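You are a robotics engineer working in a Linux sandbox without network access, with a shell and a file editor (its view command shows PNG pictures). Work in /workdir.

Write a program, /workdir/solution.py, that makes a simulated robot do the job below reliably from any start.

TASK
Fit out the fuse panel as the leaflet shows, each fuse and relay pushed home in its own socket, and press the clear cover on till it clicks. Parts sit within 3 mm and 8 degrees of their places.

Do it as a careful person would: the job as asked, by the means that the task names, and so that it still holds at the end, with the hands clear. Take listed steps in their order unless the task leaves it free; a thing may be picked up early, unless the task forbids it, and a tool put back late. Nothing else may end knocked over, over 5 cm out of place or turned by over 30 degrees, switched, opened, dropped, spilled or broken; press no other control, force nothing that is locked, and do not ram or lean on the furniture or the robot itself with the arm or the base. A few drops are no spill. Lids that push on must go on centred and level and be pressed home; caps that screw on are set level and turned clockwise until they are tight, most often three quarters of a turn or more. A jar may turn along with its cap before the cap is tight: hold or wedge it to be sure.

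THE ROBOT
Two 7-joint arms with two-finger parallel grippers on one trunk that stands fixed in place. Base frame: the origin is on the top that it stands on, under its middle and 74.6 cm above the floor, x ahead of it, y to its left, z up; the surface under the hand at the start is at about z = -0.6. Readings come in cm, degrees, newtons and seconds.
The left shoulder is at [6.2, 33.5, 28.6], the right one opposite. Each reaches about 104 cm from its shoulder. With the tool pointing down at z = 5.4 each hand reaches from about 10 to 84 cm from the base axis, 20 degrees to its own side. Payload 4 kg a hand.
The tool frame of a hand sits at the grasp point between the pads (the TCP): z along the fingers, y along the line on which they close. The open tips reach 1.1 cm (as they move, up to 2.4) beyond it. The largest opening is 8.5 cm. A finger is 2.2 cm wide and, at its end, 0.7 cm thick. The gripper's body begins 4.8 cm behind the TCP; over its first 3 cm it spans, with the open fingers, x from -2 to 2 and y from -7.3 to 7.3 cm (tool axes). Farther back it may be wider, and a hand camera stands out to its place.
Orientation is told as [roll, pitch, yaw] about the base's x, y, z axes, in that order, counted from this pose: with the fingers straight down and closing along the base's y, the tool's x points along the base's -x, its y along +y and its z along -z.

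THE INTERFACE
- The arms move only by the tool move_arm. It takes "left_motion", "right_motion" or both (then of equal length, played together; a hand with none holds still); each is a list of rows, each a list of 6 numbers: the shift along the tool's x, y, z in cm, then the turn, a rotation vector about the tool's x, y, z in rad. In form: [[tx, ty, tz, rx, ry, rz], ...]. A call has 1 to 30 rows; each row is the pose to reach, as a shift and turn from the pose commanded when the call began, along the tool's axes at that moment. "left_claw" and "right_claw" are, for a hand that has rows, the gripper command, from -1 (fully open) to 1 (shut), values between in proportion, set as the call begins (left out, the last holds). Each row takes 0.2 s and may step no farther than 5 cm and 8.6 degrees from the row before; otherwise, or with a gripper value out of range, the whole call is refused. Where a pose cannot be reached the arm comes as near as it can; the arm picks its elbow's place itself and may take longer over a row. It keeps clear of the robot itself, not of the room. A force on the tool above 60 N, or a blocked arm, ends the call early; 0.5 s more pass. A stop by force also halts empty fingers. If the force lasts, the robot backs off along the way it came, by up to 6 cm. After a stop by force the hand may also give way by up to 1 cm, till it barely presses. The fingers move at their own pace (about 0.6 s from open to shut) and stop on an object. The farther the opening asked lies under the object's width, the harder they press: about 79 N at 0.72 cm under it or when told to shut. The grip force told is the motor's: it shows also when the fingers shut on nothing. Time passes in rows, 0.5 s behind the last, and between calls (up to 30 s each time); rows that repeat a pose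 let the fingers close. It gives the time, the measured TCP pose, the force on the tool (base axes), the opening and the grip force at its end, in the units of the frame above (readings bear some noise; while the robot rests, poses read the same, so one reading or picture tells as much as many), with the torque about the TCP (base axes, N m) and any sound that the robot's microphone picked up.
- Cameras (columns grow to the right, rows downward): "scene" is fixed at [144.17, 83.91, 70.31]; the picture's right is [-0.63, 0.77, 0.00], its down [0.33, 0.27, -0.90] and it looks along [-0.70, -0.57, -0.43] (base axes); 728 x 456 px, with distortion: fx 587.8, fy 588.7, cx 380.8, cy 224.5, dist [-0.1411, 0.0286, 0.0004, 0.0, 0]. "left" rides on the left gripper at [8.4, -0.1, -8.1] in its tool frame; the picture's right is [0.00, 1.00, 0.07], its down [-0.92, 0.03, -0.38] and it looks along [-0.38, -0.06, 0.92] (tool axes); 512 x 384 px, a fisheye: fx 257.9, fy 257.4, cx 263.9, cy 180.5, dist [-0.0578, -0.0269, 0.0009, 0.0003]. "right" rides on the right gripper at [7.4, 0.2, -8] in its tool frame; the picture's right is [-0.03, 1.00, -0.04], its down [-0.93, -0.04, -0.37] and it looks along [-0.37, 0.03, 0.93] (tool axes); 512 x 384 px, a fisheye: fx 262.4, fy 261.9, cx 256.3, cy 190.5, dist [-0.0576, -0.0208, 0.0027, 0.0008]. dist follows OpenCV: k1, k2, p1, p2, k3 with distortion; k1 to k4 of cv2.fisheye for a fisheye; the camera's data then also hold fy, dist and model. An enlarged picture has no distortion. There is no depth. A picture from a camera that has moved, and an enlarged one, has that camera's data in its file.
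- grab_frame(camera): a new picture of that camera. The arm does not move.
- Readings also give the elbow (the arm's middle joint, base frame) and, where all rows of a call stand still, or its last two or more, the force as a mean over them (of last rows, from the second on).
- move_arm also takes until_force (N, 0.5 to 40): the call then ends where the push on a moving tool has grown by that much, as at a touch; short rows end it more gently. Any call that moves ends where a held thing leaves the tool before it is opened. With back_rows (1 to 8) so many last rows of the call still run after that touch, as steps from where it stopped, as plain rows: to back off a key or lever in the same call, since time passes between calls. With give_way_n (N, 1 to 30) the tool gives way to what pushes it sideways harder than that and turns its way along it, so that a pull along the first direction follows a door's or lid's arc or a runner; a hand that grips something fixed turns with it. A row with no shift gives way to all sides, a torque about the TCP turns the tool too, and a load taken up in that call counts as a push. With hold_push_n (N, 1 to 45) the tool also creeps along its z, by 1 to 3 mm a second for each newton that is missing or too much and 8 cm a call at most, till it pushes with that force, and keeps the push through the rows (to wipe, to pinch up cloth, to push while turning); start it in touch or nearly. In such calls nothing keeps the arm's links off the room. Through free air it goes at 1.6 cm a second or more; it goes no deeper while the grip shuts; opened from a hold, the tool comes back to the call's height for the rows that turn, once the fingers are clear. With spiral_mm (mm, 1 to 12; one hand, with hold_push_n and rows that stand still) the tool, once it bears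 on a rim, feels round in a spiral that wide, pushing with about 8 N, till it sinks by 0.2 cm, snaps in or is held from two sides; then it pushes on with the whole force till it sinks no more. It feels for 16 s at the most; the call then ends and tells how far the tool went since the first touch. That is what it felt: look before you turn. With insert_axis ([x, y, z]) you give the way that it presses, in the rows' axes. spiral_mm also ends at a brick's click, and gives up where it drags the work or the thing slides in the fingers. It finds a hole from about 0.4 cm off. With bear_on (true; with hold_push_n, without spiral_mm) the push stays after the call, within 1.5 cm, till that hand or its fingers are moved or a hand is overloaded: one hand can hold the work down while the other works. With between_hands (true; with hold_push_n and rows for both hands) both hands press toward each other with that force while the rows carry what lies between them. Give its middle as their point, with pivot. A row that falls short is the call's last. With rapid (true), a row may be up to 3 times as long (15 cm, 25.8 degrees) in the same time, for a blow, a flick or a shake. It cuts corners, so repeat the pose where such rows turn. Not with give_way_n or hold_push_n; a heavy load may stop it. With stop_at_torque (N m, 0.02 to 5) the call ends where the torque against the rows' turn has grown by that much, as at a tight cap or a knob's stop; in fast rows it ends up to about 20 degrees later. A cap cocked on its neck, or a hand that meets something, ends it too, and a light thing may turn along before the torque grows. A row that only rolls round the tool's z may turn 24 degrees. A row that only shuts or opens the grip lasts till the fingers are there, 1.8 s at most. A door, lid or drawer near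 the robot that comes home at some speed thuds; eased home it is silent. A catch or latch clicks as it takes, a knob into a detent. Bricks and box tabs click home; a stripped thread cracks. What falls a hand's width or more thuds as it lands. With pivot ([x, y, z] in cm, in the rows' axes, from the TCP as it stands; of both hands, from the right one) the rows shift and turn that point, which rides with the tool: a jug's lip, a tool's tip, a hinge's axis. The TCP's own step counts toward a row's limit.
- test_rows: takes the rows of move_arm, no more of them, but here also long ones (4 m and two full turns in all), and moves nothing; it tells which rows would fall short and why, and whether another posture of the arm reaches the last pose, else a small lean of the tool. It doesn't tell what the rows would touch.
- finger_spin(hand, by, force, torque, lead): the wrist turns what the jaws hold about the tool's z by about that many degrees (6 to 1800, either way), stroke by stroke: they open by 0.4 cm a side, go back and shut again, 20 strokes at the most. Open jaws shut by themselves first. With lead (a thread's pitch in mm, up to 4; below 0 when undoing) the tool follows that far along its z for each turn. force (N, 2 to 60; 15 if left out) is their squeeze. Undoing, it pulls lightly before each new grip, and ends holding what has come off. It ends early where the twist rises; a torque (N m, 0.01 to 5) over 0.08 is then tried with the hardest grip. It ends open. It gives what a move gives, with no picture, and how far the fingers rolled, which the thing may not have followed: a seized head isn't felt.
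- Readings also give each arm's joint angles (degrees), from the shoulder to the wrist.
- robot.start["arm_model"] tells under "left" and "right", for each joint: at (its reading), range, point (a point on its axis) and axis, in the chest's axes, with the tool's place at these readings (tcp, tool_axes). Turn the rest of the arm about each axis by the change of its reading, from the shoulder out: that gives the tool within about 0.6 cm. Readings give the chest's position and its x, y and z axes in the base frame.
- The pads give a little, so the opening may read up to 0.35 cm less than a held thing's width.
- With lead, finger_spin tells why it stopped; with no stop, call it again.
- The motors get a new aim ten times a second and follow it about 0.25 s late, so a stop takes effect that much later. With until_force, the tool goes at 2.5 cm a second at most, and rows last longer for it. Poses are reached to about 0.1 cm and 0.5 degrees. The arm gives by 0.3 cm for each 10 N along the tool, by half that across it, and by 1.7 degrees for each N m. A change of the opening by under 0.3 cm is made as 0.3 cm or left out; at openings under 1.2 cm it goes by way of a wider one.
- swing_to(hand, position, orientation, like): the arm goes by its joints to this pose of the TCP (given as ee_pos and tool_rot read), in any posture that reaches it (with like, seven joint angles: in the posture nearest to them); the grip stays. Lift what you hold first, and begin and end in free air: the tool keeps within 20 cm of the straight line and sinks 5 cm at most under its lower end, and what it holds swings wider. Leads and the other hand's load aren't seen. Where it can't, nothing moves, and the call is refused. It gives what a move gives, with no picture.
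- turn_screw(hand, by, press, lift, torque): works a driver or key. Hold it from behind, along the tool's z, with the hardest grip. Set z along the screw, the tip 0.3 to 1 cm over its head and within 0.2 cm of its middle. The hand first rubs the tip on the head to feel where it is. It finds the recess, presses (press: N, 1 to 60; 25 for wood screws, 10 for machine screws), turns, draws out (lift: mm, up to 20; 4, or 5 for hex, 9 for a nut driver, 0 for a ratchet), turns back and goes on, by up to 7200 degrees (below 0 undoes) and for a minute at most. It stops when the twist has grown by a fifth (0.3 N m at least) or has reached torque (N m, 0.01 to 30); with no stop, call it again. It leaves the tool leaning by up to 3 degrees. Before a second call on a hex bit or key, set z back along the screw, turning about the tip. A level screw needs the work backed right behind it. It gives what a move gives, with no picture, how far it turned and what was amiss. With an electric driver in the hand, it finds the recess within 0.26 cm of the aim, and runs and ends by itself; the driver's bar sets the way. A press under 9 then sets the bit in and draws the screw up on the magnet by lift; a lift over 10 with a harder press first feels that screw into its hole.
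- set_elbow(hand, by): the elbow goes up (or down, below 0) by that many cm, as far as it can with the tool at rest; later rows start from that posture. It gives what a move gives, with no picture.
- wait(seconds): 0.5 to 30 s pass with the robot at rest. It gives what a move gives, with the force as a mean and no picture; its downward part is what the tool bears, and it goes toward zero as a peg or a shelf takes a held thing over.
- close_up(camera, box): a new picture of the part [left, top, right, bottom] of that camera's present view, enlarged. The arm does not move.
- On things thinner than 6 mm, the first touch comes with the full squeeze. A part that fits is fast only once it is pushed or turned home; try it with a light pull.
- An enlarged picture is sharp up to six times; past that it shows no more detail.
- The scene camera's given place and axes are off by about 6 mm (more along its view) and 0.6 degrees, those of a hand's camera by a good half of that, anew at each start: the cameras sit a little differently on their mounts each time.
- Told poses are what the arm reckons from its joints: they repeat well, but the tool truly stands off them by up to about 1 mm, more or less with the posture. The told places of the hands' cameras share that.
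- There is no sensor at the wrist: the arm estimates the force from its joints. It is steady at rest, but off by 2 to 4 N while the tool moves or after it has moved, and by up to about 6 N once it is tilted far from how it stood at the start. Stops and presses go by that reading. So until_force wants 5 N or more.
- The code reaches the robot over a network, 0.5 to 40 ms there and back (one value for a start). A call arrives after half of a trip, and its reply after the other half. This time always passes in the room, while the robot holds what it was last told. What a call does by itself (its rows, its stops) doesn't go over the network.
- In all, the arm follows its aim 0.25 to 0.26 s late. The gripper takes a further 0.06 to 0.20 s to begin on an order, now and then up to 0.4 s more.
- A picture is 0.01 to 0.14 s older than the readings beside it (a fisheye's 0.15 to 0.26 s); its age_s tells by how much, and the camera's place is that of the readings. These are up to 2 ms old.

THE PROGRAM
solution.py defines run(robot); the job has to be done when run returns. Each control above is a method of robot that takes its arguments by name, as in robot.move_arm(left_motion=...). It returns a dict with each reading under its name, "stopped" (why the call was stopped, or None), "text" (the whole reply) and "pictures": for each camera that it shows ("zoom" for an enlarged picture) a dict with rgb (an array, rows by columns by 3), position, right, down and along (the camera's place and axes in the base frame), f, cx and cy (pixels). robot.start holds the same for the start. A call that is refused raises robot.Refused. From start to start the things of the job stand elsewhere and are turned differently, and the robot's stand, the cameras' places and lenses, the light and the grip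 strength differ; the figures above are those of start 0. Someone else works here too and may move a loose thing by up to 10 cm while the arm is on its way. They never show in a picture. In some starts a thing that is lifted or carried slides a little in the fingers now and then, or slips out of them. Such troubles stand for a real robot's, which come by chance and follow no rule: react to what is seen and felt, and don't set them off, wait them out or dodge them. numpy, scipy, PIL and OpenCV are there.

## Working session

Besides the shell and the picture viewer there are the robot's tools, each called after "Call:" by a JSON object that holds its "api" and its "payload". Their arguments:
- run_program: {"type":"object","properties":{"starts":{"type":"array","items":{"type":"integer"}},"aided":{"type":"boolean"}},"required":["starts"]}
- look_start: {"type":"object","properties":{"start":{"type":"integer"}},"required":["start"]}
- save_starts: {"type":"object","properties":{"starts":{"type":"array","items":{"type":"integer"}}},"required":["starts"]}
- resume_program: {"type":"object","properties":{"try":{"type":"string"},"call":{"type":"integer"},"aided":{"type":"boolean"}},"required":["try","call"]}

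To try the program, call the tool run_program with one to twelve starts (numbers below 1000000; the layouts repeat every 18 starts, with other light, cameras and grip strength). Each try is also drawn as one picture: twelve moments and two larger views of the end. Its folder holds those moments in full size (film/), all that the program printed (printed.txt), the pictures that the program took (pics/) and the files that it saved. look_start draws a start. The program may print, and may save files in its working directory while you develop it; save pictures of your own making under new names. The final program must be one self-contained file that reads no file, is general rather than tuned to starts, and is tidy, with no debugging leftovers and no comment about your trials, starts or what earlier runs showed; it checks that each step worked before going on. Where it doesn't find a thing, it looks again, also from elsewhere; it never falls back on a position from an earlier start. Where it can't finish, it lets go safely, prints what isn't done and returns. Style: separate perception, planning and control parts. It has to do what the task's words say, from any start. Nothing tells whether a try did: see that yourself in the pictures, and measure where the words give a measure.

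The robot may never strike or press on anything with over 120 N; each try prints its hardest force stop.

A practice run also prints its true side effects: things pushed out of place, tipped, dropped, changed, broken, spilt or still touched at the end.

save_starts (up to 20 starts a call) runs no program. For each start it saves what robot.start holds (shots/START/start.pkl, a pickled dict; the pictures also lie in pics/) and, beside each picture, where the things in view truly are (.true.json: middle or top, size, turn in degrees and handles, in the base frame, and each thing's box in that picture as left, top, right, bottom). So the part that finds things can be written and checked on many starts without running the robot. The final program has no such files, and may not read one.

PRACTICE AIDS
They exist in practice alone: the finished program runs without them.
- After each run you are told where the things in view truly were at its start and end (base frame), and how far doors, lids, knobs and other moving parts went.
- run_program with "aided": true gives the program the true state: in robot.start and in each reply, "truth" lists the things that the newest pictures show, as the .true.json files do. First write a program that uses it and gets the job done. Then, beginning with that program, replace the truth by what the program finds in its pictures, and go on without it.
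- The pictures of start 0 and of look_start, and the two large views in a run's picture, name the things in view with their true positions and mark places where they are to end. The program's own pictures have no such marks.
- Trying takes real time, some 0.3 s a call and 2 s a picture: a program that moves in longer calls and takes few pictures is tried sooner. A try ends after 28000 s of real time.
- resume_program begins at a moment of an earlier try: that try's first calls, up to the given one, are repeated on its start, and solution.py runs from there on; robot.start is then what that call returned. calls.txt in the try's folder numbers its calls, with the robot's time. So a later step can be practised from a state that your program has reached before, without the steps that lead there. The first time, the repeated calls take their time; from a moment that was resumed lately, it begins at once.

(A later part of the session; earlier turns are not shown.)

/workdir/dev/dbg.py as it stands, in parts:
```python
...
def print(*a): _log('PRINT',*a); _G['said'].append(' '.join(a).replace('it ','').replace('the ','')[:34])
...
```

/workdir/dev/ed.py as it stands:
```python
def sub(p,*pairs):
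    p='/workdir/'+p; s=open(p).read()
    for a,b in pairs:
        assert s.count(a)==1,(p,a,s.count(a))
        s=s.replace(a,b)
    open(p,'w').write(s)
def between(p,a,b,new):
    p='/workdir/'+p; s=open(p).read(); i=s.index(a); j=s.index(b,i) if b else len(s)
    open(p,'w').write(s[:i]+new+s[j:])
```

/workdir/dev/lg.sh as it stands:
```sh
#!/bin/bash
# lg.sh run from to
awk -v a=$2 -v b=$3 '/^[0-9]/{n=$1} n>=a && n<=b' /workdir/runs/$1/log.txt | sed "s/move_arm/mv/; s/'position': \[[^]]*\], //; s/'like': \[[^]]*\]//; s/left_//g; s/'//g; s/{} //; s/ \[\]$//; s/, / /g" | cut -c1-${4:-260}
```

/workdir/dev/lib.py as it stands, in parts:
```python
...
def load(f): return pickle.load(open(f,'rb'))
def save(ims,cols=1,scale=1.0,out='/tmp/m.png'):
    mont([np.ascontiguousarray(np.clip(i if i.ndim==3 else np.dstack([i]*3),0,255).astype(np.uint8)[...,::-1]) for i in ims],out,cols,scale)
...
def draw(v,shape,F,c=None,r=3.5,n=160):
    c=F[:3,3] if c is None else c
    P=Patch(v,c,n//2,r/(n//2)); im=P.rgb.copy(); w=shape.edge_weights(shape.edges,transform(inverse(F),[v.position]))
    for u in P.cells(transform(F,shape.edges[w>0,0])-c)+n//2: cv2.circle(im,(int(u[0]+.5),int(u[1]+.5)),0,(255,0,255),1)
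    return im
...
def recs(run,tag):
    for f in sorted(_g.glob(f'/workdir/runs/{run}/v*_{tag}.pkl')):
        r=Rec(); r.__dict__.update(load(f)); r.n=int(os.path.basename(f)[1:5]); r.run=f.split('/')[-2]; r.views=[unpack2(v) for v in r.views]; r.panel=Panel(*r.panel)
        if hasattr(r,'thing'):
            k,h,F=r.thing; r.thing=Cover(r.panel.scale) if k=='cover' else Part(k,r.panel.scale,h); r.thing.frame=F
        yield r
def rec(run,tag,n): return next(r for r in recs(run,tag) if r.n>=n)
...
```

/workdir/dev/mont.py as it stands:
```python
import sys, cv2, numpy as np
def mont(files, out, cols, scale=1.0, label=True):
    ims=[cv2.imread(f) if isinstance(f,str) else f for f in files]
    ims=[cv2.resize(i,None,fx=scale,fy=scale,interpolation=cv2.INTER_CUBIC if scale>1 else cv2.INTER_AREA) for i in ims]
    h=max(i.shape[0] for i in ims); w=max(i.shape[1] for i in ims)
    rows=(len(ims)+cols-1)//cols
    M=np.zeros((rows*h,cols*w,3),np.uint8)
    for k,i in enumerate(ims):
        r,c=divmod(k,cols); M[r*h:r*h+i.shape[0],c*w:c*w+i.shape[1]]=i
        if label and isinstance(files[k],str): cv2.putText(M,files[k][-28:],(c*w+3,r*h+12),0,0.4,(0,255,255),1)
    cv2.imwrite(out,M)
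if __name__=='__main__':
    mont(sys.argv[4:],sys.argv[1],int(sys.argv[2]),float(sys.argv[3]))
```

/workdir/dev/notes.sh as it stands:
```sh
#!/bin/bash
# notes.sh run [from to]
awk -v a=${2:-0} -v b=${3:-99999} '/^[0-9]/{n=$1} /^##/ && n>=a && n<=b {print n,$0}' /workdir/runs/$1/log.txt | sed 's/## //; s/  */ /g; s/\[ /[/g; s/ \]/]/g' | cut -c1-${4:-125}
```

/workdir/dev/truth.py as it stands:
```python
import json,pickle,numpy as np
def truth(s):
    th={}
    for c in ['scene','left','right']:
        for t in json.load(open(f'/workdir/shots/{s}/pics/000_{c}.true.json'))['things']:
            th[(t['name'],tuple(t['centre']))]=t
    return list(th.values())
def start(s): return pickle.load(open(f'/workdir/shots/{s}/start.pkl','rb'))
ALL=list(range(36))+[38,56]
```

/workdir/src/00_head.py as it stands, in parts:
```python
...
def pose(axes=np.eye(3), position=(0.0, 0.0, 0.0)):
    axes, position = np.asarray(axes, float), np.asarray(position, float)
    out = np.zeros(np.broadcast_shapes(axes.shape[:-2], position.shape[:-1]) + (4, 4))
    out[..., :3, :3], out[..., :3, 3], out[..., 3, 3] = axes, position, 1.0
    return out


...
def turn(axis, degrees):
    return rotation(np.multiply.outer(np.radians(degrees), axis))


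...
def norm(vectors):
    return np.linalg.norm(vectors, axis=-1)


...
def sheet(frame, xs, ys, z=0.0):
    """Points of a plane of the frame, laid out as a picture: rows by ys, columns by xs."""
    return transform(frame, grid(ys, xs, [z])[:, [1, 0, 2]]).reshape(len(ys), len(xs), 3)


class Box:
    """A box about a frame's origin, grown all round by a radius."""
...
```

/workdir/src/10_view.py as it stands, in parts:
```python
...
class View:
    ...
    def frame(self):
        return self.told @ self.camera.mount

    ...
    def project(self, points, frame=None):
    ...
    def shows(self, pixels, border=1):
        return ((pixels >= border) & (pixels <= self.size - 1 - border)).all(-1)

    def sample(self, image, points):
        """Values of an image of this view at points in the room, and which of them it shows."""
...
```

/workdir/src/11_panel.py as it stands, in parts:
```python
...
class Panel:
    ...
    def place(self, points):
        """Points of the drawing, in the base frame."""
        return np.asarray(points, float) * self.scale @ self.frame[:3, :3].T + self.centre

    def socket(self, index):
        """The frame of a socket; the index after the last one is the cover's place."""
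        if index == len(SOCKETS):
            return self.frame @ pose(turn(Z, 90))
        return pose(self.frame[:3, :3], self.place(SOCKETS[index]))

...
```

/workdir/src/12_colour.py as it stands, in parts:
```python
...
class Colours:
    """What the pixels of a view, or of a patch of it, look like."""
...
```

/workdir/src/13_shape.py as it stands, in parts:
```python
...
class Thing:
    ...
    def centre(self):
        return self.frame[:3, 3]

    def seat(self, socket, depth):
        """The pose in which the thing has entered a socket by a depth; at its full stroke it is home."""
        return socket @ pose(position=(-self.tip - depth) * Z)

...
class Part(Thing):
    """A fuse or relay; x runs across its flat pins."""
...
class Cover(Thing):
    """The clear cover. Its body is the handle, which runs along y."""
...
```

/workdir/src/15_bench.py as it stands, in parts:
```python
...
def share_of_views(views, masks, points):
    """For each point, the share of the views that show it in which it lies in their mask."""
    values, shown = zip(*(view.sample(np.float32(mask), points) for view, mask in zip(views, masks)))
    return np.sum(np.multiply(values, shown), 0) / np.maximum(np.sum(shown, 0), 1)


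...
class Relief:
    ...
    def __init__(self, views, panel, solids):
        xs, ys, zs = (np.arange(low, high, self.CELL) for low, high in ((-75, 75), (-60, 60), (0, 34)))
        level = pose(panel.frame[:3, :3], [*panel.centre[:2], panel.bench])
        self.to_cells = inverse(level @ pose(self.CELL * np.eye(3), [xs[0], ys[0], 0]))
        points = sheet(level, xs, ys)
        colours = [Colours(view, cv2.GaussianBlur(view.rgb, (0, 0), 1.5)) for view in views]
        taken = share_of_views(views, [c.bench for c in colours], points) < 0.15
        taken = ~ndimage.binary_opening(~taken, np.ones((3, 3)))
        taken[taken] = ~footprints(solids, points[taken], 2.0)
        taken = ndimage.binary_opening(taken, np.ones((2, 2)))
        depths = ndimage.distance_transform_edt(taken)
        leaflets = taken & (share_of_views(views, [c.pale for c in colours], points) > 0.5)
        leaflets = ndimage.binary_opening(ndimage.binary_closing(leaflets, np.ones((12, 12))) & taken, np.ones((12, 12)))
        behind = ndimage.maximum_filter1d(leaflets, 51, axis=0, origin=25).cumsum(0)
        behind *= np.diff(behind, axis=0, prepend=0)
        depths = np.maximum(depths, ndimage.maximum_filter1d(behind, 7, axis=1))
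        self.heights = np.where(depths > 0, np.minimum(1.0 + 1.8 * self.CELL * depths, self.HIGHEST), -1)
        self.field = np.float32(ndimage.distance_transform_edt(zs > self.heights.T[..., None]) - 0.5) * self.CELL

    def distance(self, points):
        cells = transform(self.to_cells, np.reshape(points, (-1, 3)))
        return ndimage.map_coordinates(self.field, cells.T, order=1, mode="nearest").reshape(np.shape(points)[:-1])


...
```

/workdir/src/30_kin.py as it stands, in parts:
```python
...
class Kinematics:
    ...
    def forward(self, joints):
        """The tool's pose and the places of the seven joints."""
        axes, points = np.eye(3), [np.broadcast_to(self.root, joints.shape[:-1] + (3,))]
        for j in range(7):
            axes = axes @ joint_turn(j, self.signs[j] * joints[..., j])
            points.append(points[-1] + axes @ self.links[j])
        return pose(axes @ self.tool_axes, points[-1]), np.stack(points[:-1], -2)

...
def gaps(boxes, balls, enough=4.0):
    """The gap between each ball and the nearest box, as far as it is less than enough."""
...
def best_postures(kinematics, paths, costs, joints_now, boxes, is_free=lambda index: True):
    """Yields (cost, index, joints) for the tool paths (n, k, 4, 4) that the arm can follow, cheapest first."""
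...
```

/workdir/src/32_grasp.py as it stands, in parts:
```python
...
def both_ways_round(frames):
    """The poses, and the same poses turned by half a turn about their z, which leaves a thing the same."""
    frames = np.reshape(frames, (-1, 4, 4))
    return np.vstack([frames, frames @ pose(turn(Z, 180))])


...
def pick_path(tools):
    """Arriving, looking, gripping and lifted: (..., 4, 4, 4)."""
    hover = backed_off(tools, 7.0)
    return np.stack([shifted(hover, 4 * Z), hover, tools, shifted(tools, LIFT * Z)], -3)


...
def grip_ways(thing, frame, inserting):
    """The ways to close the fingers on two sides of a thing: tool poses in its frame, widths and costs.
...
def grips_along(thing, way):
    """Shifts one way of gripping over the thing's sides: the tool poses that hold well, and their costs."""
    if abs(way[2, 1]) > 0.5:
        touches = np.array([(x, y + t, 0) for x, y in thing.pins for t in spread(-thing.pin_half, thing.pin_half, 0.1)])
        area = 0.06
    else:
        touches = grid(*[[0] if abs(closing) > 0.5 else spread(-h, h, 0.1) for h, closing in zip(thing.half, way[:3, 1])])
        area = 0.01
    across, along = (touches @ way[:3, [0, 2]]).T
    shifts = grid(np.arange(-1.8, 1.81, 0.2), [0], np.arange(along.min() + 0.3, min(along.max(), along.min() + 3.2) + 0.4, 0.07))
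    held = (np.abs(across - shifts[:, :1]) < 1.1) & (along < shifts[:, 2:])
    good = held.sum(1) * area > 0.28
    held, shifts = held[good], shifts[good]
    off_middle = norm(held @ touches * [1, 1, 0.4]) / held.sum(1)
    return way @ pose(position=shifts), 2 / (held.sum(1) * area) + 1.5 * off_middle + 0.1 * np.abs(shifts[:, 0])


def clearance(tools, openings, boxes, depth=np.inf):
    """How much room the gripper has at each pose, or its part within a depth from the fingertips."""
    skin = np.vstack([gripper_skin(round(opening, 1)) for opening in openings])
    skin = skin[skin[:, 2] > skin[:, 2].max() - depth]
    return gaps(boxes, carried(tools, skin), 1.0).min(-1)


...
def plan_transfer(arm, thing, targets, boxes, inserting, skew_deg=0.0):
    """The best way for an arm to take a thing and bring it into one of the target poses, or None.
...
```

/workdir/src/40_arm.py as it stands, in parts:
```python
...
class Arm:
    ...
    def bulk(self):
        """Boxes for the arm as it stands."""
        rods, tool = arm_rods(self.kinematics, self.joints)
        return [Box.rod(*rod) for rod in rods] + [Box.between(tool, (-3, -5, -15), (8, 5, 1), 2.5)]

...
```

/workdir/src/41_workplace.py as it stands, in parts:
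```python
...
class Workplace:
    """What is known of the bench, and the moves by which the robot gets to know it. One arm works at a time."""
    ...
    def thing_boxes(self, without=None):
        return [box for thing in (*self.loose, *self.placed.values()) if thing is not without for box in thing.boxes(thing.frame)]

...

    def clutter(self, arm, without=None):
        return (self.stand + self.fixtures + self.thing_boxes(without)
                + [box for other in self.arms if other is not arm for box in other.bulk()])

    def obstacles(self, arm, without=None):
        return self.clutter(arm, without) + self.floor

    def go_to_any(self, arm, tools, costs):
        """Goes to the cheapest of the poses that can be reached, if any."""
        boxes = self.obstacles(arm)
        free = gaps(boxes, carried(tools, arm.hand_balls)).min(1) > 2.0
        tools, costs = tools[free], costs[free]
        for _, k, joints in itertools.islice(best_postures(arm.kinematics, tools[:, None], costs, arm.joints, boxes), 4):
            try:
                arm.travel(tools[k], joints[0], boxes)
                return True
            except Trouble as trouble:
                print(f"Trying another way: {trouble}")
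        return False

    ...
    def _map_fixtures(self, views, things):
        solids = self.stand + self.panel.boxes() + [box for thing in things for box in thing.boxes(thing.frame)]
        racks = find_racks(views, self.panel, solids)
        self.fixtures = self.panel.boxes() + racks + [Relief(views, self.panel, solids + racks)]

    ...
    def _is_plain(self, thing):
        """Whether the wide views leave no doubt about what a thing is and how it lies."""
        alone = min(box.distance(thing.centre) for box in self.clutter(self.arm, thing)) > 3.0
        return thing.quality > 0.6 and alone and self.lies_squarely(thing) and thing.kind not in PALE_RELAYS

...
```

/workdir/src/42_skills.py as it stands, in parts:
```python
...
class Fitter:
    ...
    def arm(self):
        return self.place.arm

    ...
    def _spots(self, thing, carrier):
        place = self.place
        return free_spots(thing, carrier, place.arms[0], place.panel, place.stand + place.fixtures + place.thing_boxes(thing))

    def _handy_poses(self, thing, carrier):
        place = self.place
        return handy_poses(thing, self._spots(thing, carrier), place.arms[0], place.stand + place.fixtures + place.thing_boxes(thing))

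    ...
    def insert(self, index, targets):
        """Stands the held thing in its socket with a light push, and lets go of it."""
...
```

```bash
cd /workdir && dev/lg.sh 014_start0 270 271 130 | grep -v "##"; dev/lg.sh 014_start0 1754 1757 130 | grep -v "PRINT"; dev/notes.sh 014_start0 1758 1800 | head -3; dev/lg.sh 015_start3 174 177 330; cd dev; python - <<'E'
from lib import *
for r in recs('015_start5','*'):
    if 195<r.n<225: print(r.n,[t['centre'] for t in r.truth if 'sixty' in t['name']])
E
```

```text
270 t=481.6 swing_to left -> [64.88 -18.81 20.57] [12.9 18.1 -174.3] F[-2.7 -0.8 -2.0] op 2.7 78.3 q[43 58 0 35 5 65 -48]
271 t=485.6 swing_to left -> [55.5 2.06 12.06] [4.6 33.4 -131.0] F[-1.0 0.0 -2.5] op 0.0 55.4 q[52 47 5 81 36 57 -118] [stopped (l
1754 t=3115.2 mv left {claw: 1.0} -> [4.97 -7.62 2.03] [0.0 -15.0 119.8] F[2.0 -1.2 0.1] op 3.27 78.8 q[73 48 -21 100 11 48 -38] [
1755 t=3117.1 mv left -> [5.01 -7.6 11.04] [0.0 -15.0 119.8] F[0.9 -0.6 -0.5] op 3.27 78.4 q[71 39 -24 97 8 60 -36] [stops so far:
## hand 20 A q0.67 dtip[-0.01 -0.01 -0.01] rot[ 0.  -0.1 -0.4] vs twenty d[-0.11  0.04  0.01] tilt 90/90
1757 t=3118.7 swing_to left -> [11.42 -8.44 11.04] [0.0 -15.3 120.1] F[0.6 -0.9 -1.2] op 0.0 58.7 q[65 40 -23 93 9 64 -30] [stops 
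1765 plan 20 A [18.5 -16. -0.2] left insert y tilt 50 cost 18
1771 look 20 A q0.75 dtip[0. 0. 0.01] rot[0.5 -0. 0.] vs twenty d[-0.07 0.01 0.02] tilt 90/90
1776 hand 20 A q0.72 dtip[0.01 0.03 -0.02] rot[-0.2 -0.2 0.] vs twenty d[0.01 -0.02 0.04] tilt 90/90
174 t=389.4 mv left {until_force: 10} -> [44.98 5.67 5.58] [-0.1 -0.1 90.4] F[0.8 0.5 0.1] op 1.72 0.1 q[21 43 -22 99 22 43 35]
175 t=390.4 mv left {claw: 1.0} -> [44.99 5.67 5.6] [-0.1 -0.1 90.4] F[1.2 0.7 0.7] op 0.84 22.3 q[21 43 -22 99 22 43 35]
176 t=392.1 mv left {hold_push_n: 44} -> [45.04 5.58 4.81] [-0.1 -0.1 90.4] F[1.2 1.6 1.1] op 0.84 22.8 q[21 44 -22 99 23 42 35] [heard: snap stops so far: 1 the hardest at 60 N stopped in row 6 (left hand): the force on the tool passed its limit at 60 N (the readings are from after the stop); the commanded pose is now the measu
## push 3 60 A 44 [-0.    0.08 -1.8 ] 1.22 heard: snap
177 t=392.9 mv left {claw: 0.59} -> [45.05 5.59 4.8] [-0.1 -0.1 90.4] F[1.4 1.6 0.5] op 1.76 0.0 q[21 44 -22 99 23 42 35] [stops so far: 1 the hardest at 60 N]
196 [[42.3, -5.6, -0.2], [44.1, -19.5, -0.2]]
201 [[42.3, -5.6, -0.2], [44.0, -19.5, 8.8]]
214 [[42.3, -5.6, -0.2], [115.8, 6.0, -56.7]]
222 [[42.3, -5.6, -0.2], [115.8, 6.0, -56.7]]
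```

```bash
cd /workdir && dev/notes.sh 015_start10 0 330 | grep -v -E "^[0-9]+ (plan|hand|push)" | head -32; grep -h "## stock" runs/015_*/log.txt | cut -c10-52
```

```text
61 inspect fan q0.60 3 [50.5 21.5 0.9] vs fan d[-0.05 -0.1 -0.03] tilt 92/90 0.0
71 inspect 30 A q0.80 3 [59.3 16.4 -0.5] vs thirty d[-0.03 -0.01 0.04] tilt 91/90 0.0
77 inspect horn q0.75 2 [64.2 13.2 0.2] vs horn d[0.03 -0.05 0.01] tilt 90/90 0.42
83 inspect 30 A q0.78 2 [70.4 20.6 -0.5] vs thirty d[0.05 0.01 0.03] tilt 91/90 0.0
89 inspect 20 A q0.77 2 [84. 27.1 -0.6] vs twenty d[0.06 0.01 -0.01] tilt 90/90 0.0
95 inspect 40 A q0.77 2 [88.3 33.6 -0.5] vs forty d[-0.04 0.04 0.07] tilt 92/90 0.0
102 inspect 20 A q0.79 2 [67.5 40.2 -0.4] vs twenty d[-0.06 0.08 -0.01] tilt 91/90 0.0
108 inspect 60 A q0.78 2 [55.7 46.7 -0.6] vs sixty d[0.06 -0. 0.05] tilt 90/90 0.0
118 inspect 50 A q0.73 3 [58.8 52.4 -0.5] vs fifty d[0.03 -0.02 -0.04] tilt 90/90 0.0
126 inspect 50 A q0.76 2 [62.6 64.7 -0.7] vs fifty d[-0.24 -0.08 0.1] tilt 91/90 0.0
132 inspect 40 A q0.76 2 [80.4 62.4 -0.6] vs forty d[0.06 -0.04 0.02] tilt 90/90 0.0
138 inspect 20 A q0.78 2 [81.8 53.9 -0.4] vs twenty d[-0.06 0. 0.02] tilt 91/90 0.0
144 inspect 30 A q0.83 2 [92.4 27.1 -0.4] vs thirty d[-0.06 0.04 0.05] tilt 91/90 0.0
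154 inspect pump q0.68 2 [14.2 23.2 0.2] vs pump d[0.03 -0.05 0.06] tilt 90/90 -0.39
154 stock 17 [56.66 32.26 2.31] 42.37 0.969 -1.0 50 20 30 60 40 20 30 40 20 50 30 60 pump fan horn fan cover
158 look 30 A q0.82 dtip[-0. -0.01 0.05] rot[-0. 0.1 -0.] vs thirty d[-0.06 0.05 -0.] tilt 91/90
178 look 30 A q0.57 dtip[-0. 0.23 -0.13] rot[-0.1 0. 0.] vs thirty d[0.06 -0.12 0.2] tilt 90/90
201 look 30 A q0.77 dtip[-0. -0.05 0.04] rot[-0.1 0.1 -0.] vs thirty d[-0.03 0.03 -0.01] tilt 91/90
216 look 30 A q0.75 dtip[0. -0.02 0.3] rot[-0.1 -0. 0.] vs thirty d[0.06 0.07 -0.02] tilt 90/90
239 look 20 A q0.78 dtip[-0. -0.02 -0.11] rot[-0.4 -0. 0.] vs twenty d[-0.06 0.09 0.1] tilt 91/90
242 PRINT 20 A: the fingers did not close on it
250 inspect 20 A q0.56 3 [67.5 40.2 -0.3] vs twenty d[-0.17 0.07 -0.04] tilt 85/90 0.0
255 look 20 A q0.75 dtip[0.01 -0.08 -0.03] rot[-2.5 -0.2 -0.1] vs twenty d[-0.17 0.07 -0.01] tilt 85/90
277 look 20 A q0.81 dtip[-0. -0.01 0.07] rot[0.1 0.1 -0.] vs twenty d[-0.06 0.02 -0.05] tilt 91/90
292 look 20 A q0.00 dtip[-0. -0.5 3.22] rot[-145.7 -0. -0.] vs twenty d[0.06 6.39 -4.76] tilt 90/90
292 PRINT 20 A: it is no longer where it was seen
300 found [([62.3, 4.0, -0.6], 0.66)]
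300 found []
305 look 20 A q0.76 dtip[0. -0. -0.31] rot[0.3 -0. 0.] vs twenty d[0.06 -0.09 0.11] tilt 90/90
330 look 30 A q0.59 dtip[0. 0.12 0.19] rot[-0. -0.1 0.] vs thirty d[0.05 -0.11 -0.16] tilt 91/90
17 [53.67 -1.69  2.65] 174.94 0.964 -0.63 5
17 [52.76 27.95  2.4 ] 40.59 0.928 -0.76 50
17 [56.66 32.26  2.31] 42.37 0.969 -1.0 50 
17 [52.71 -0.93  2.98] 175.49 0.93 -0.19 50
16 [50.84 -1.72  2.5 ] 176.87 0.98 -0.85 50
17 [55.25 -5.42  2.77] 174.45 0.929 -0.4 50
17 [45.28  3.82  2.43] 185.98 0.938 -0.77 5
17 [62.49 31.59  2.42] 38.14 0.975 -0.91 50
17 [46.52  1.27  2.42] 180.47 0.959 -0.85 5
17 [28.29 10.92  2.69] 266.28 0.951 -0.56 5
17 [47.47  4.63  2.7 ] 184.76 0.926 -0.46 5
17 [27.16 17.62  2.62] 263.15 0.962 -0.66 5
```

```bash
cd /workdir && for s in 0 1 20 3 5 8 9 10 14 15 16 17; do echo -n "$s: "; grep -h "claw': 1.0" runs/015_start$s/log.txt | sed 's/.* op //' | awk '{printf "%.1f:%.0f ",$1,$2}'; echo; done; cat > dev/why.sh <<'E'
#!/bin/bash
# why.sh run pattern before
grep -h -B${3:-1} -E "$2" /workdir/runs/$1/log.txt | grep -v -E "^--|$2" | sed "s/move_arm/mv/; s/'position': \[[^]]*\], //; s/'like': \[[^]]*\]//; s/left_//g; s/'//g; s/{} //; s/ \[\]$//; s/, / /g; s/ q\[[^]]*\]//; s/stopped in row/row/; s/(left hand)//" | cut -c1-${4:-170}
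E
chmod +x dev/why.sh; for s in 20 5 9 10 15 17; do echo "-- $s"; dev/why.sh 015_start$s "PRINT [^c].*(did not close|does not stand)" 2; done
```

```text
0: 2.8:78 2.8:79 0.8:79 2.7:79 2.3:79 2.7:79 2.7:79 2.3:79 2.8:79 0.8:79 
1: 2.7:70 2.7:70 0.8:69 3.4:70 2.6:70 2.2:70 2.6:70 2.6:70 2.2:70 2.7:69 2.7:69 0.8:70 
20: 2.9:29 0.0:16 2.9:29 0.9:29 2.7:29 2.3:29 2.7:29 2.7:29 2.7:29 2.7:28 2.7:28 2.4:30 2.9:29 2.9:30 0.9:28 1.3:29 1.3:29 
3: 2.8:23 2.8:23 0.8:23 2.8:22 2.8:23 0.8:22 2.8:23 0.8:22 
5: 3.2:88 2.8:87 0.8:88 3.5:88 2.6:88 2.3:88 2.8:87 2.8:88 2.2:88 2.8:88 2.8:88 0.8:87 3.2:88 2.8:88 0.8:88 
8: 2.7:26 2.7:26 0.8:26 2.7:26 2.7:26 0.8:26 2.7:26 0.8:25 2.7:26 0.8:25 
9: 2.8:76 2.8:76 2.7:76 2.7:76 2.3:76 2.8:76 2.8:76 0.0:56 3.4:76 2.8:76 
10: 2.8:34 2.8:34 0.9:35 2.8:35 2.8:35 0.8:35 2.8:34 0.8:35 2.8:34 2.8:34 0.9:35 2.8:35 2.8:34 0.8:34 2.2:35 3.3:35 2.8:35 0.8:35 2.8:35 2.8:35 0.9:35 2.8:35 2.8:35 0.8:35 
14: 2.7:77 2.7:77 0.8:78 2.7:78 2.7:78 0.8:78 2.7:78 2.7:78 0.8:78 2.7:77 2.7:78 0.8:78 
15: 1.1:56 3.3:56 2.8:55 0.9:56 0.9:56 0.9:56 2.8:55 2.8:56 0.8:56 
16: 3.3:89 2.6:90 2.2:91 2.7:91 0.8:91 2.7:91 2.7:90 0.8:91 2.7:91 2.7:90 0.8:91 
17: 2.7:91 0.8:91 2.7:90 0.8:90 2.7:91 2.7:90 0.8:91 2.6:91 0.0:72 2.6:91 2.2:91 1.3:91 1.3:90 
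-- 20
108 t=201.9 mv left {claw: 1.0} -> [62.05 3.21 1.42] [-0.3 55.0 -120.1] F[-0.2 0.7 -1.3] op 0.0 15.5
109 t=203.1 mv left {claw: 0.02} -> [62.06 3.23 1.49] [-0.3 55.0 -120.2] F[1.0 0.0 -2.2] op 4.16 0.0
156 t=311.0 mv left -> [67.31 25.39 5.55] [0.9 -28.9 -87.3] F[-0.6 -0.6 1.9] op 4.03 0.1
157 t=312.8 mv left {until_force: 10} -> [67.43 24.53 4.14] [1.0 -28.9 -87.3] F[0.1 0.5 2.4] op 4.03 0.1 ["row 2 : the force on the tool changed by as much as was asked; 
173 t=345.4 mv left -> [67.33 25.79 5.42] [0.5 -33.6 -87.7] F[-0.2 0.8 1.1] op 4.03 0.0
174 t=347.2 mv left {until_force: 10} -> [67.44 24.75 4.09] [0.4 -33.6 -87.7] F[0.3 0.0 3.1] op 4.03 0.1 ["row 2 : the force on the tool changed by as much as was asked; 
-- 5
275 t=533.5 mv left {claw: 1.0} -> [41.37 -4.61 2.2] [-0.9 -5.4 126.7] F[2.9 -0.3 2.2] op 2.23 87.9
276 t=534.7 mv left {claw: -0.38} -> [41.33 -4.53 2.04] [-0.9 -5.4 126.7] F[3.0 0.7 0.1] op 5.89 0.0
-- 9
205 t=420.1 mv left {claw: 1.0} -> [2.76 -16.39 1.69] [-0.2 55.0 29.8] F[0.6 0.9 0.0] op 0.0 56.3
206 t=421.2 mv left {claw: 0.03} -> [2.76 -16.39 1.68] [-0.2 55.0 29.8] F[0.6 0.8 0.1] op 4.16 0.0
-- 10
241 t=460.5 mv left -> [64.74 37.16 4.23] [-0.4 45.7 -133.9] F[-0.5 3.0 2.7] op 4.16 0.4
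242 t=461.8 mv left {until_force: 10} -> [65.23 37.73 3.48] [-0.4 45.6 -133.8] F[0.6 2.6 2.5] op 4.12 0.2 ["row 1 : the force on the tool changed by as much as was asked;
371 t=745.8 mv left {claw: 1.0} -> [87.6 32.87 2.08] [2.3 24.3 -162.9] F[-0.6 1.6 4.0] op 2.16 34.9
372 t=746.9 mv left {claw: -0.09} -> [87.51 32.8 1.88] [1.7 24.2 -163.1] F[-1.2 -0.4 0.6] op 4.65 0.1
-- 15
101 t=195.7 mv left {claw: 1.0} -> [37.59 -0.5 3.3] [19.5 -8.4 -61.4] F[-3.9 -3.5 15.6] op 1.08 56.2
102 t=197.5 mv left {claw: 0.02} -> [37.6 -0.49 3.28] [19.5 -8.3 -61.4] F[-1.3 -2.1 -0.7] op 4.12 0.1
-- 17
197 t=416.6 mv left {claw: 1.0} -> [43.59 -0.59 6.26] [0.1 0.0 96.2] F[0.8 0.5 1.0] op 0.0 72.0
198 t=417.7 mv left {claw: 0.26} -> [43.59 -0.59 6.26] [0.1 0.0 96.2] F[0.8 0.4 0.9] op 3.19 0.1
```

```bash
cd /workdir/dev && cat >> lib.py <<'E'
class FakeRobot:
    def __init__(s,n): s.start=start(n)
def mk(k,h,F,scale):
    t=Cover(scale) if k=='cover' else Part(k,scale,h); t.frame=F; t.quality=.7; return t
def world(run,n=None):
    """The workplace as known after stock taking, or at the first record from call n on."""
    s=int(run.split('start')[1]); w=Workplace(FakeRobot(s if s in ALL else s%18)); S=load(f'/workdir/runs/{run}/stock.pkl'); r=rec(run,'survey',0); w.views=r.views
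    p=w.panel=Panel(*S['panel']); w.labels=S['labels']; w.loose=[mk(k,h,F,p.scale) for k,h,F,q in S['loose']]
    w.floor=[Box.between(np.eye(4),(-200,-200,-20),(200,200,p.bench+.05))]; w._map_fixtures(r.views,w.loose)
    if n:
        r=rec(run,'*',n); w.loose=[mk(k,h,F,p.scale) for k,h,F,l in r.known if l]
        w.placed={min(range(17),key=lambda i:norm(p.socket(i)[:2,3]-F[:2,3])):mk(k,h,F,p.scale) for k,h,F,l in r.known if not l}
    A={a.side:a for a in w.arms}; w.arms=[A[side] for side,j in r.joints]
    for side,j in r.joints: A[side].joints=j; A[side].tool=A[side].aim=A[side].kinematics.forward(j)[0]
    w.arm=w.arms[0]; return w
def topmap(w,centre=None,half=60,cell=.25):
    p=w.panel; c=p.centre if centre is None else centre; s=np.arange(-half,half,cell); G=sheet(pose(position=[c[0],c[1],p.bench]),s,-s); M=[]
    for v in w.views:
        o,m=v.sample(v.rgb,G); o=o.astype(np.float32); o[~m]=np.nan; M.append(o)
    import warnings; warnings.simplefilter('ignore')
    im=np.nan_to_num(np.nanmedian(M,0))
    for h,c in ((.5,(255,0,0)),(6,(255,160,0)),(12,(255,255,0)),(23,(0,0,255))):
        m=gaps(w.fixtures+w.stand,np.concatenate([G+h*Z,0*G[...,:1]],-1))<0; im[m&~ndimage.binary_erosion(m)]=c
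    return im
E
cat > t35.py <<'E'
from lib import *
ims=[]
for run,c in (('015_start3',(73.4,-25.4)),('015_start15',(78.4,-31.2)),('015_start10',(67.9,40.7))):
    w=world(run); ims.append(topmap(w,c,22,.1))
print(np.degrees(w.arm.kinematics.limits).round().tolist())
r=rec('015_start20','inspect',158); ims+=[draw(v,r.thing,r.F,n=438,r=5) for v in r.views[:2]]
r=rec('015_start10','inspect',243); ims+=[draw(v,r.thing,r.F,n=438,r=6) for v in r.views[:1]]
save(ims,3)
E
python t35.py; cd ..; grep -h "## push" runs/015*/log.txt | grep " 44 " | awk '{print /snap/}' | sort | uniq -c;  grep -h "## push" runs/015*/log.txt | grep " 9 \[" | sed 's/.*\[//; s/\].*//' | awk '{printf "%s ",$3}'
```

```text
[[-175.0, 175.0], [-126.0, 126.0], [-175.0, 175.0], [2.0, 145.0], [-175.0, 175.0], [-117.0, 117.0], [-175.0, 175.0]]
      3 0
     46 1
-0.69 -0.51 -0.47 -0.62 -0.63 -0.55 -0.56 -0.61 -0.71 -0.72 -0.8 -0.68 -0.86 -0.85 -1.09 -0.68 -0.65 -0.54 -0.65 -0.66 -0.75 -0.71 -0.67 -0.53 -0.67 -0.51 -0.56 -0.74 -0.65 -0.71 -0.34 -0.51 -0.46 -0.78 -0.5 -0.51 -0.7 -0.73 -0.99 -0.88 -0.99 -1.19 -0.63 -1.12 -0.6 -0.98 -1. -0.79 -0.99 -0.63 -0.53 -0.63 -0.39 
```

View /tmp/m.png

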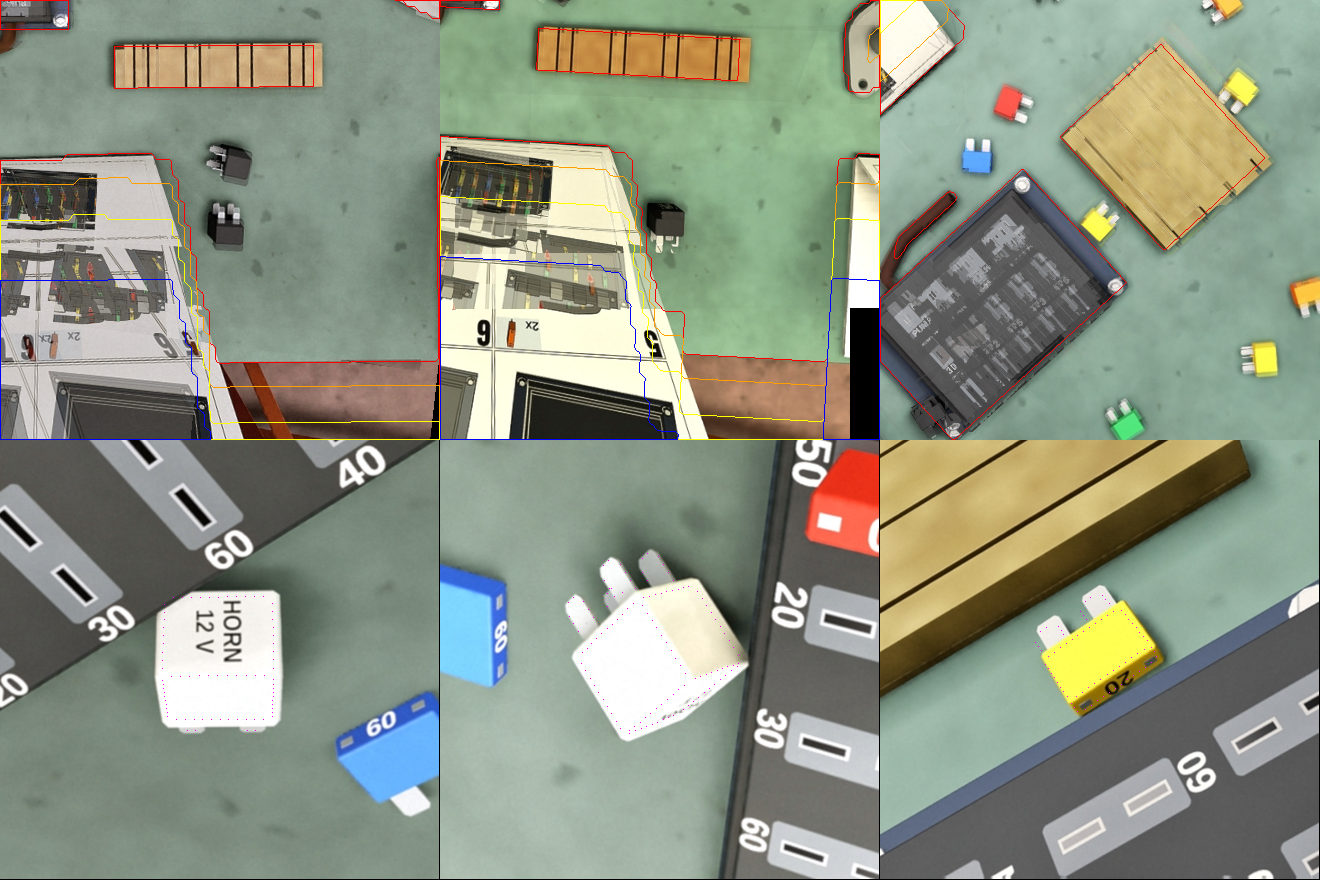

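```bash
cd /workdir/dev && cat > t36.py <<'E'
from lib import *
ims=[]
for s in (3,15,5,10):
    r=rec(f'015_start{s}','survey',0); p=r.panel; V=r.views
    level=pose(p.frame[:3,:3],[*p.centre[:2],p.bench]); xs,ys=np.arange(-60,60,.4),np.arange(0,60,.4); G=sheet(level,xs,ys)
    C=[Colours(v,cv2.GaussianBlur(v.rgb,(0,0),1.5)) for v in V]
    b=share_of_views(V,[c.bench for c in C],G); pl=share_of_views(V,[c.pale for c in C],G); n=np.sum([v.shows(v.project(G)) for v in V],0)
    ims.append(np.dstack([pl*255,b*255,(n==0)*255])[::-1])
sc=[cv2.resize(start(s)['pictures']['scene']['rgb'][y:y+150,x:x+300],None,fx=2,fy=2) for s,x,y in ((3,150,150),(10,150,150))]
save([np.hstack(ims),np.hstack(sc)],1)
E
python t36.py
```

```text
(no output)
```

View /tmp/m.png

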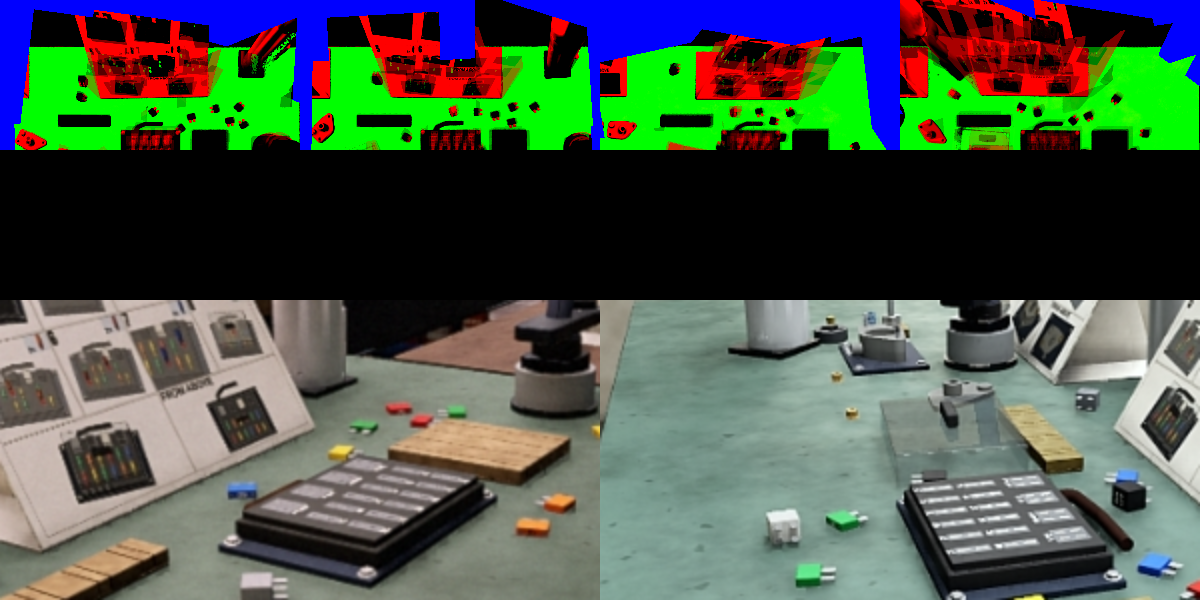

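```bash
cd /workdir && python - <<'E'
import sys; sys.path.insert(0,'/workdir/dev')
from ed import *
sub('src/15_bench.py',('''        self.field = np.float32(''','''        self._lower_beside_leaflet(taken, leaflets, len(xs) // 2)
        self.field = np.float32('''),
('''    def distance(self, points):
        cells''','''    def _lower_beside_leaflet(self, taken, leaflets, column):
        """The job's leaflet is no wider than its foot; beside that, it only hides the bench."""
        if leaflets[:, column].any():
            foot = leaflets[:, column - 15:column + 15].any(1).argmax()
            runs = ndimage.label(taken[foot + 1:foot + 4].any(0))[0]
            across = np.flatnonzero(runs == runs[column])
            if runs[column] and len(across) * self.CELL > 38:
                for side in (slice(max(across[0] - 20, 0), across[0]), slice(across[-1] + 1, across[-1] + 21)):
                    self.heights[foot:foot + 36, side] = np.minimum(self.heights[foot:foot + 36, side], 1.0)

    def distance(self, points):
        cells'''))
sub('src/32_grasp.py',
('''    across, along = (touches @ way[:3, [0, 2]]).T
''','''    across, along = (touches @ way[:3, [0, 2]] + [0, overlap]).T
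'''),
("        area = 0.06\n","        area, overlap = 0.06, 0.15\n"),("        area = 0.01\n","        area, overlap = 0.01, 0.0\n"),
('''    held, shifts = held[good], shifts[good]
''','''    if thing.kind == "cover":
        width = 2 * np.abs(way[:3, 1]) @ thing.half
        good &= clearance(way @ pose(position=shifts), [width], thing.boxes(np.eye(4))[1:], 1.5) > 0.25
    held, shifts = held[good], shifts[good]
'''))
E
cat > dev/t37.py <<'E'
from lib import *
for run,c in (('015_start3',(73.4,-25.4)),('015_start15',(78.4,-31.2))):
    w=world(run); t=min(w.loose,key=lambda t:norm(t.centre[:2]-c)); f=Fitter(w); print(run,t.kind,t.centre,[a.tool[:3,3].round() for a in w.arms])
    for arm in w.arms:
        boxes=w.obstacles(arm,t); seats=both_ways_round(t.seat(w.panel.socket(13),.5)); t0=time.time()
        ways,widths,wc=grip_ways(t,t.frame,False)
        nreach=len(list(best_postures(arm.kinematics,pick_path(t.frame@ways),wc,None,[]))); nfree=len(list(best_postures(arm.kinematics,pick_path(t.frame@ways),wc,None,boxes)))
        H=f._handy_poses(t,arm); a=plan_transfer(arm,t,seats,boxes,True); b=plan_transfer(arm,t,H,boxes,False)
        print('  ',arm.side,len(ways),nreach,nfree,len(H),a and a.cost,b and b.cost,f'{time.time()-t0:.1f}s')
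E
cd dev && python t37.py
```

```text
015_start3 fan [ 73.414 -25.731   0.301] [array([51.,  6., 34.]), array([ 22., -60.,  42.])]
   left 84 5 0 28 None None 2.4s
   right 84 52 14 28 None None 23.9s
015_start15 fan [ 78.378 -30.612   0.329] [array([44., -2., 35.]), array([ 22., -60.,  42.])]
   left 84 0 0 28 None None 0.2s
   right 84 20 0 28 None None 4.7s
```

```bash
cd /workdir && grep -c "_lower_beside_leaflet" src/15_bench.py; python - <<'E'
import sys; sys.path.insert(0,'/workdir/dev')
from ed import *
between('src/41_workplace.py','    def clutter(','    def go_to_any','''    def clutter(self, without=None):
        return self.stand + self.fixtures + self.thing_boxes(without)

    def obstacles(self, arm, without=None):
        """What an arm has to keep clear of once it is the working one."""
        resting = [other for other in self.arms if other is not arm and (other is not self.arm or arm is self.arm)]
        return self.clutter(without) + self.floor + [box for other in resting for box in other.bulk()]

''')
sub('src/41_workplace.py',('self.clutter(self.arm, thing)','self.clutter(thing)'),('(other is not self.arm or arm is self.arm)','other is not self.arm'))
sub('src/42_skills.py',('place.panel, place.stand + place.fixtures + place.thing_boxes(thing))','place.panel, place.clutter(thing))'),('place.arms[0], place.stand + place.fixtures + place.thing_boxes(thing))','place.arms[0], place.clutter(thing))'))
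E
cat > dev/t37.py <<'E'
from lib import *
for run,c in (('015_start3',(73.4,-25.4)),('015_start15',(78.4,-31.2)),('015_start14',(86.9,-29))):
    w=world(run); t=min(w.loose,key=lambda t:norm(t.centre[:2]-c)); f=Fitter(w); print(run,t.kind,t.centre,w.arm.kinematics.upper,w.arm.kinematics.fore,w.arm.kinematics.hand)
    for arm in w.arms:
      boxes=w.obstacles(arm,t); H=f._handy_poses(t,arm); o=[]
      for sk in (-40,-28,-15,0,15,28,40):
        F=pose(turn(Z,sk)@t.frame[:3,:3],t.centre); t0=time.time()
        ways,widths,wc=grip_ways(t,F,False)
        nreach=len(list(best_postures(arm.kinematics,pick_path(F@ways),wc,None,[]))); nfree=len(list(best_postures(arm.kinematics,pick_path(F@ways),wc,None,boxes)))
        b=plan_transfer(arm,t,H,boxes,False,sk)
        o.append(f'{sk}:{nreach}/{nfree}/{b and round(b.cost)}({time.time()-t0:.0f}s)')
      print('  ',arm.side,*o)
E
cd dev && python t37.py
```

```text
2
015_start3 fan [ 73.414 -25.731   0.301] 42.082304466367354 31.43075983325931 30.939975115881765
   left -40:8/8/None(2s) -28:8/4/None(2s) -15:8/0/None(2s) 0:5/0/None(2s) 15:5/5/None(1s) 28:8/8/None(2s) 40:8/8/None(2s)
   right -40:48/28/8(9s) -28:48/18/17(9s) -15:50/12/17(10s) 0:52/14/17(21s) 15:54/34/17(12s) 28:50/30/21(11s) 40:48/28/17(11s)
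015_start15 fan [ 78.378 -30.612   0.329] 42.07452011917395 31.435431820845096 30.940002323721647
   left -40:5/5/None(1s) -28:4/0/None(1s) -15:2/0/None(0s) 0:0/0/None(0s) 15:0/0/None(0s) 28:3/3/None(1s) 40:4/4/None(1s)
   right -40:40/10/None(5s) -28:40/0/None(5s) -15:38/0/None(5s) 0:20/0/None(5s) 15:34/14/None(4s) 28:40/20/None(6s) 40:40/18/None(6s)
015_start14 horn [ 87.092 -28.547   0.93 ] 42.08102737411005 31.438361504740563 30.950026960774274
   left -40:0/0/None(0s) -28:0/0/None(0s) -15:0/0/None(0s) 0:0/0/None(0s) 15:0/0/None(0s) 28:0/0/None(0s) 40:0/0/None(0s)
   right -40:24/14/11(2s) -28:22/14/17(1s) -15:14/9/17(1s) 0:14/6/17(3s) 15:14/4/18(2s) 28:14/2/19(2s) 40:18/8/10(1s)
```

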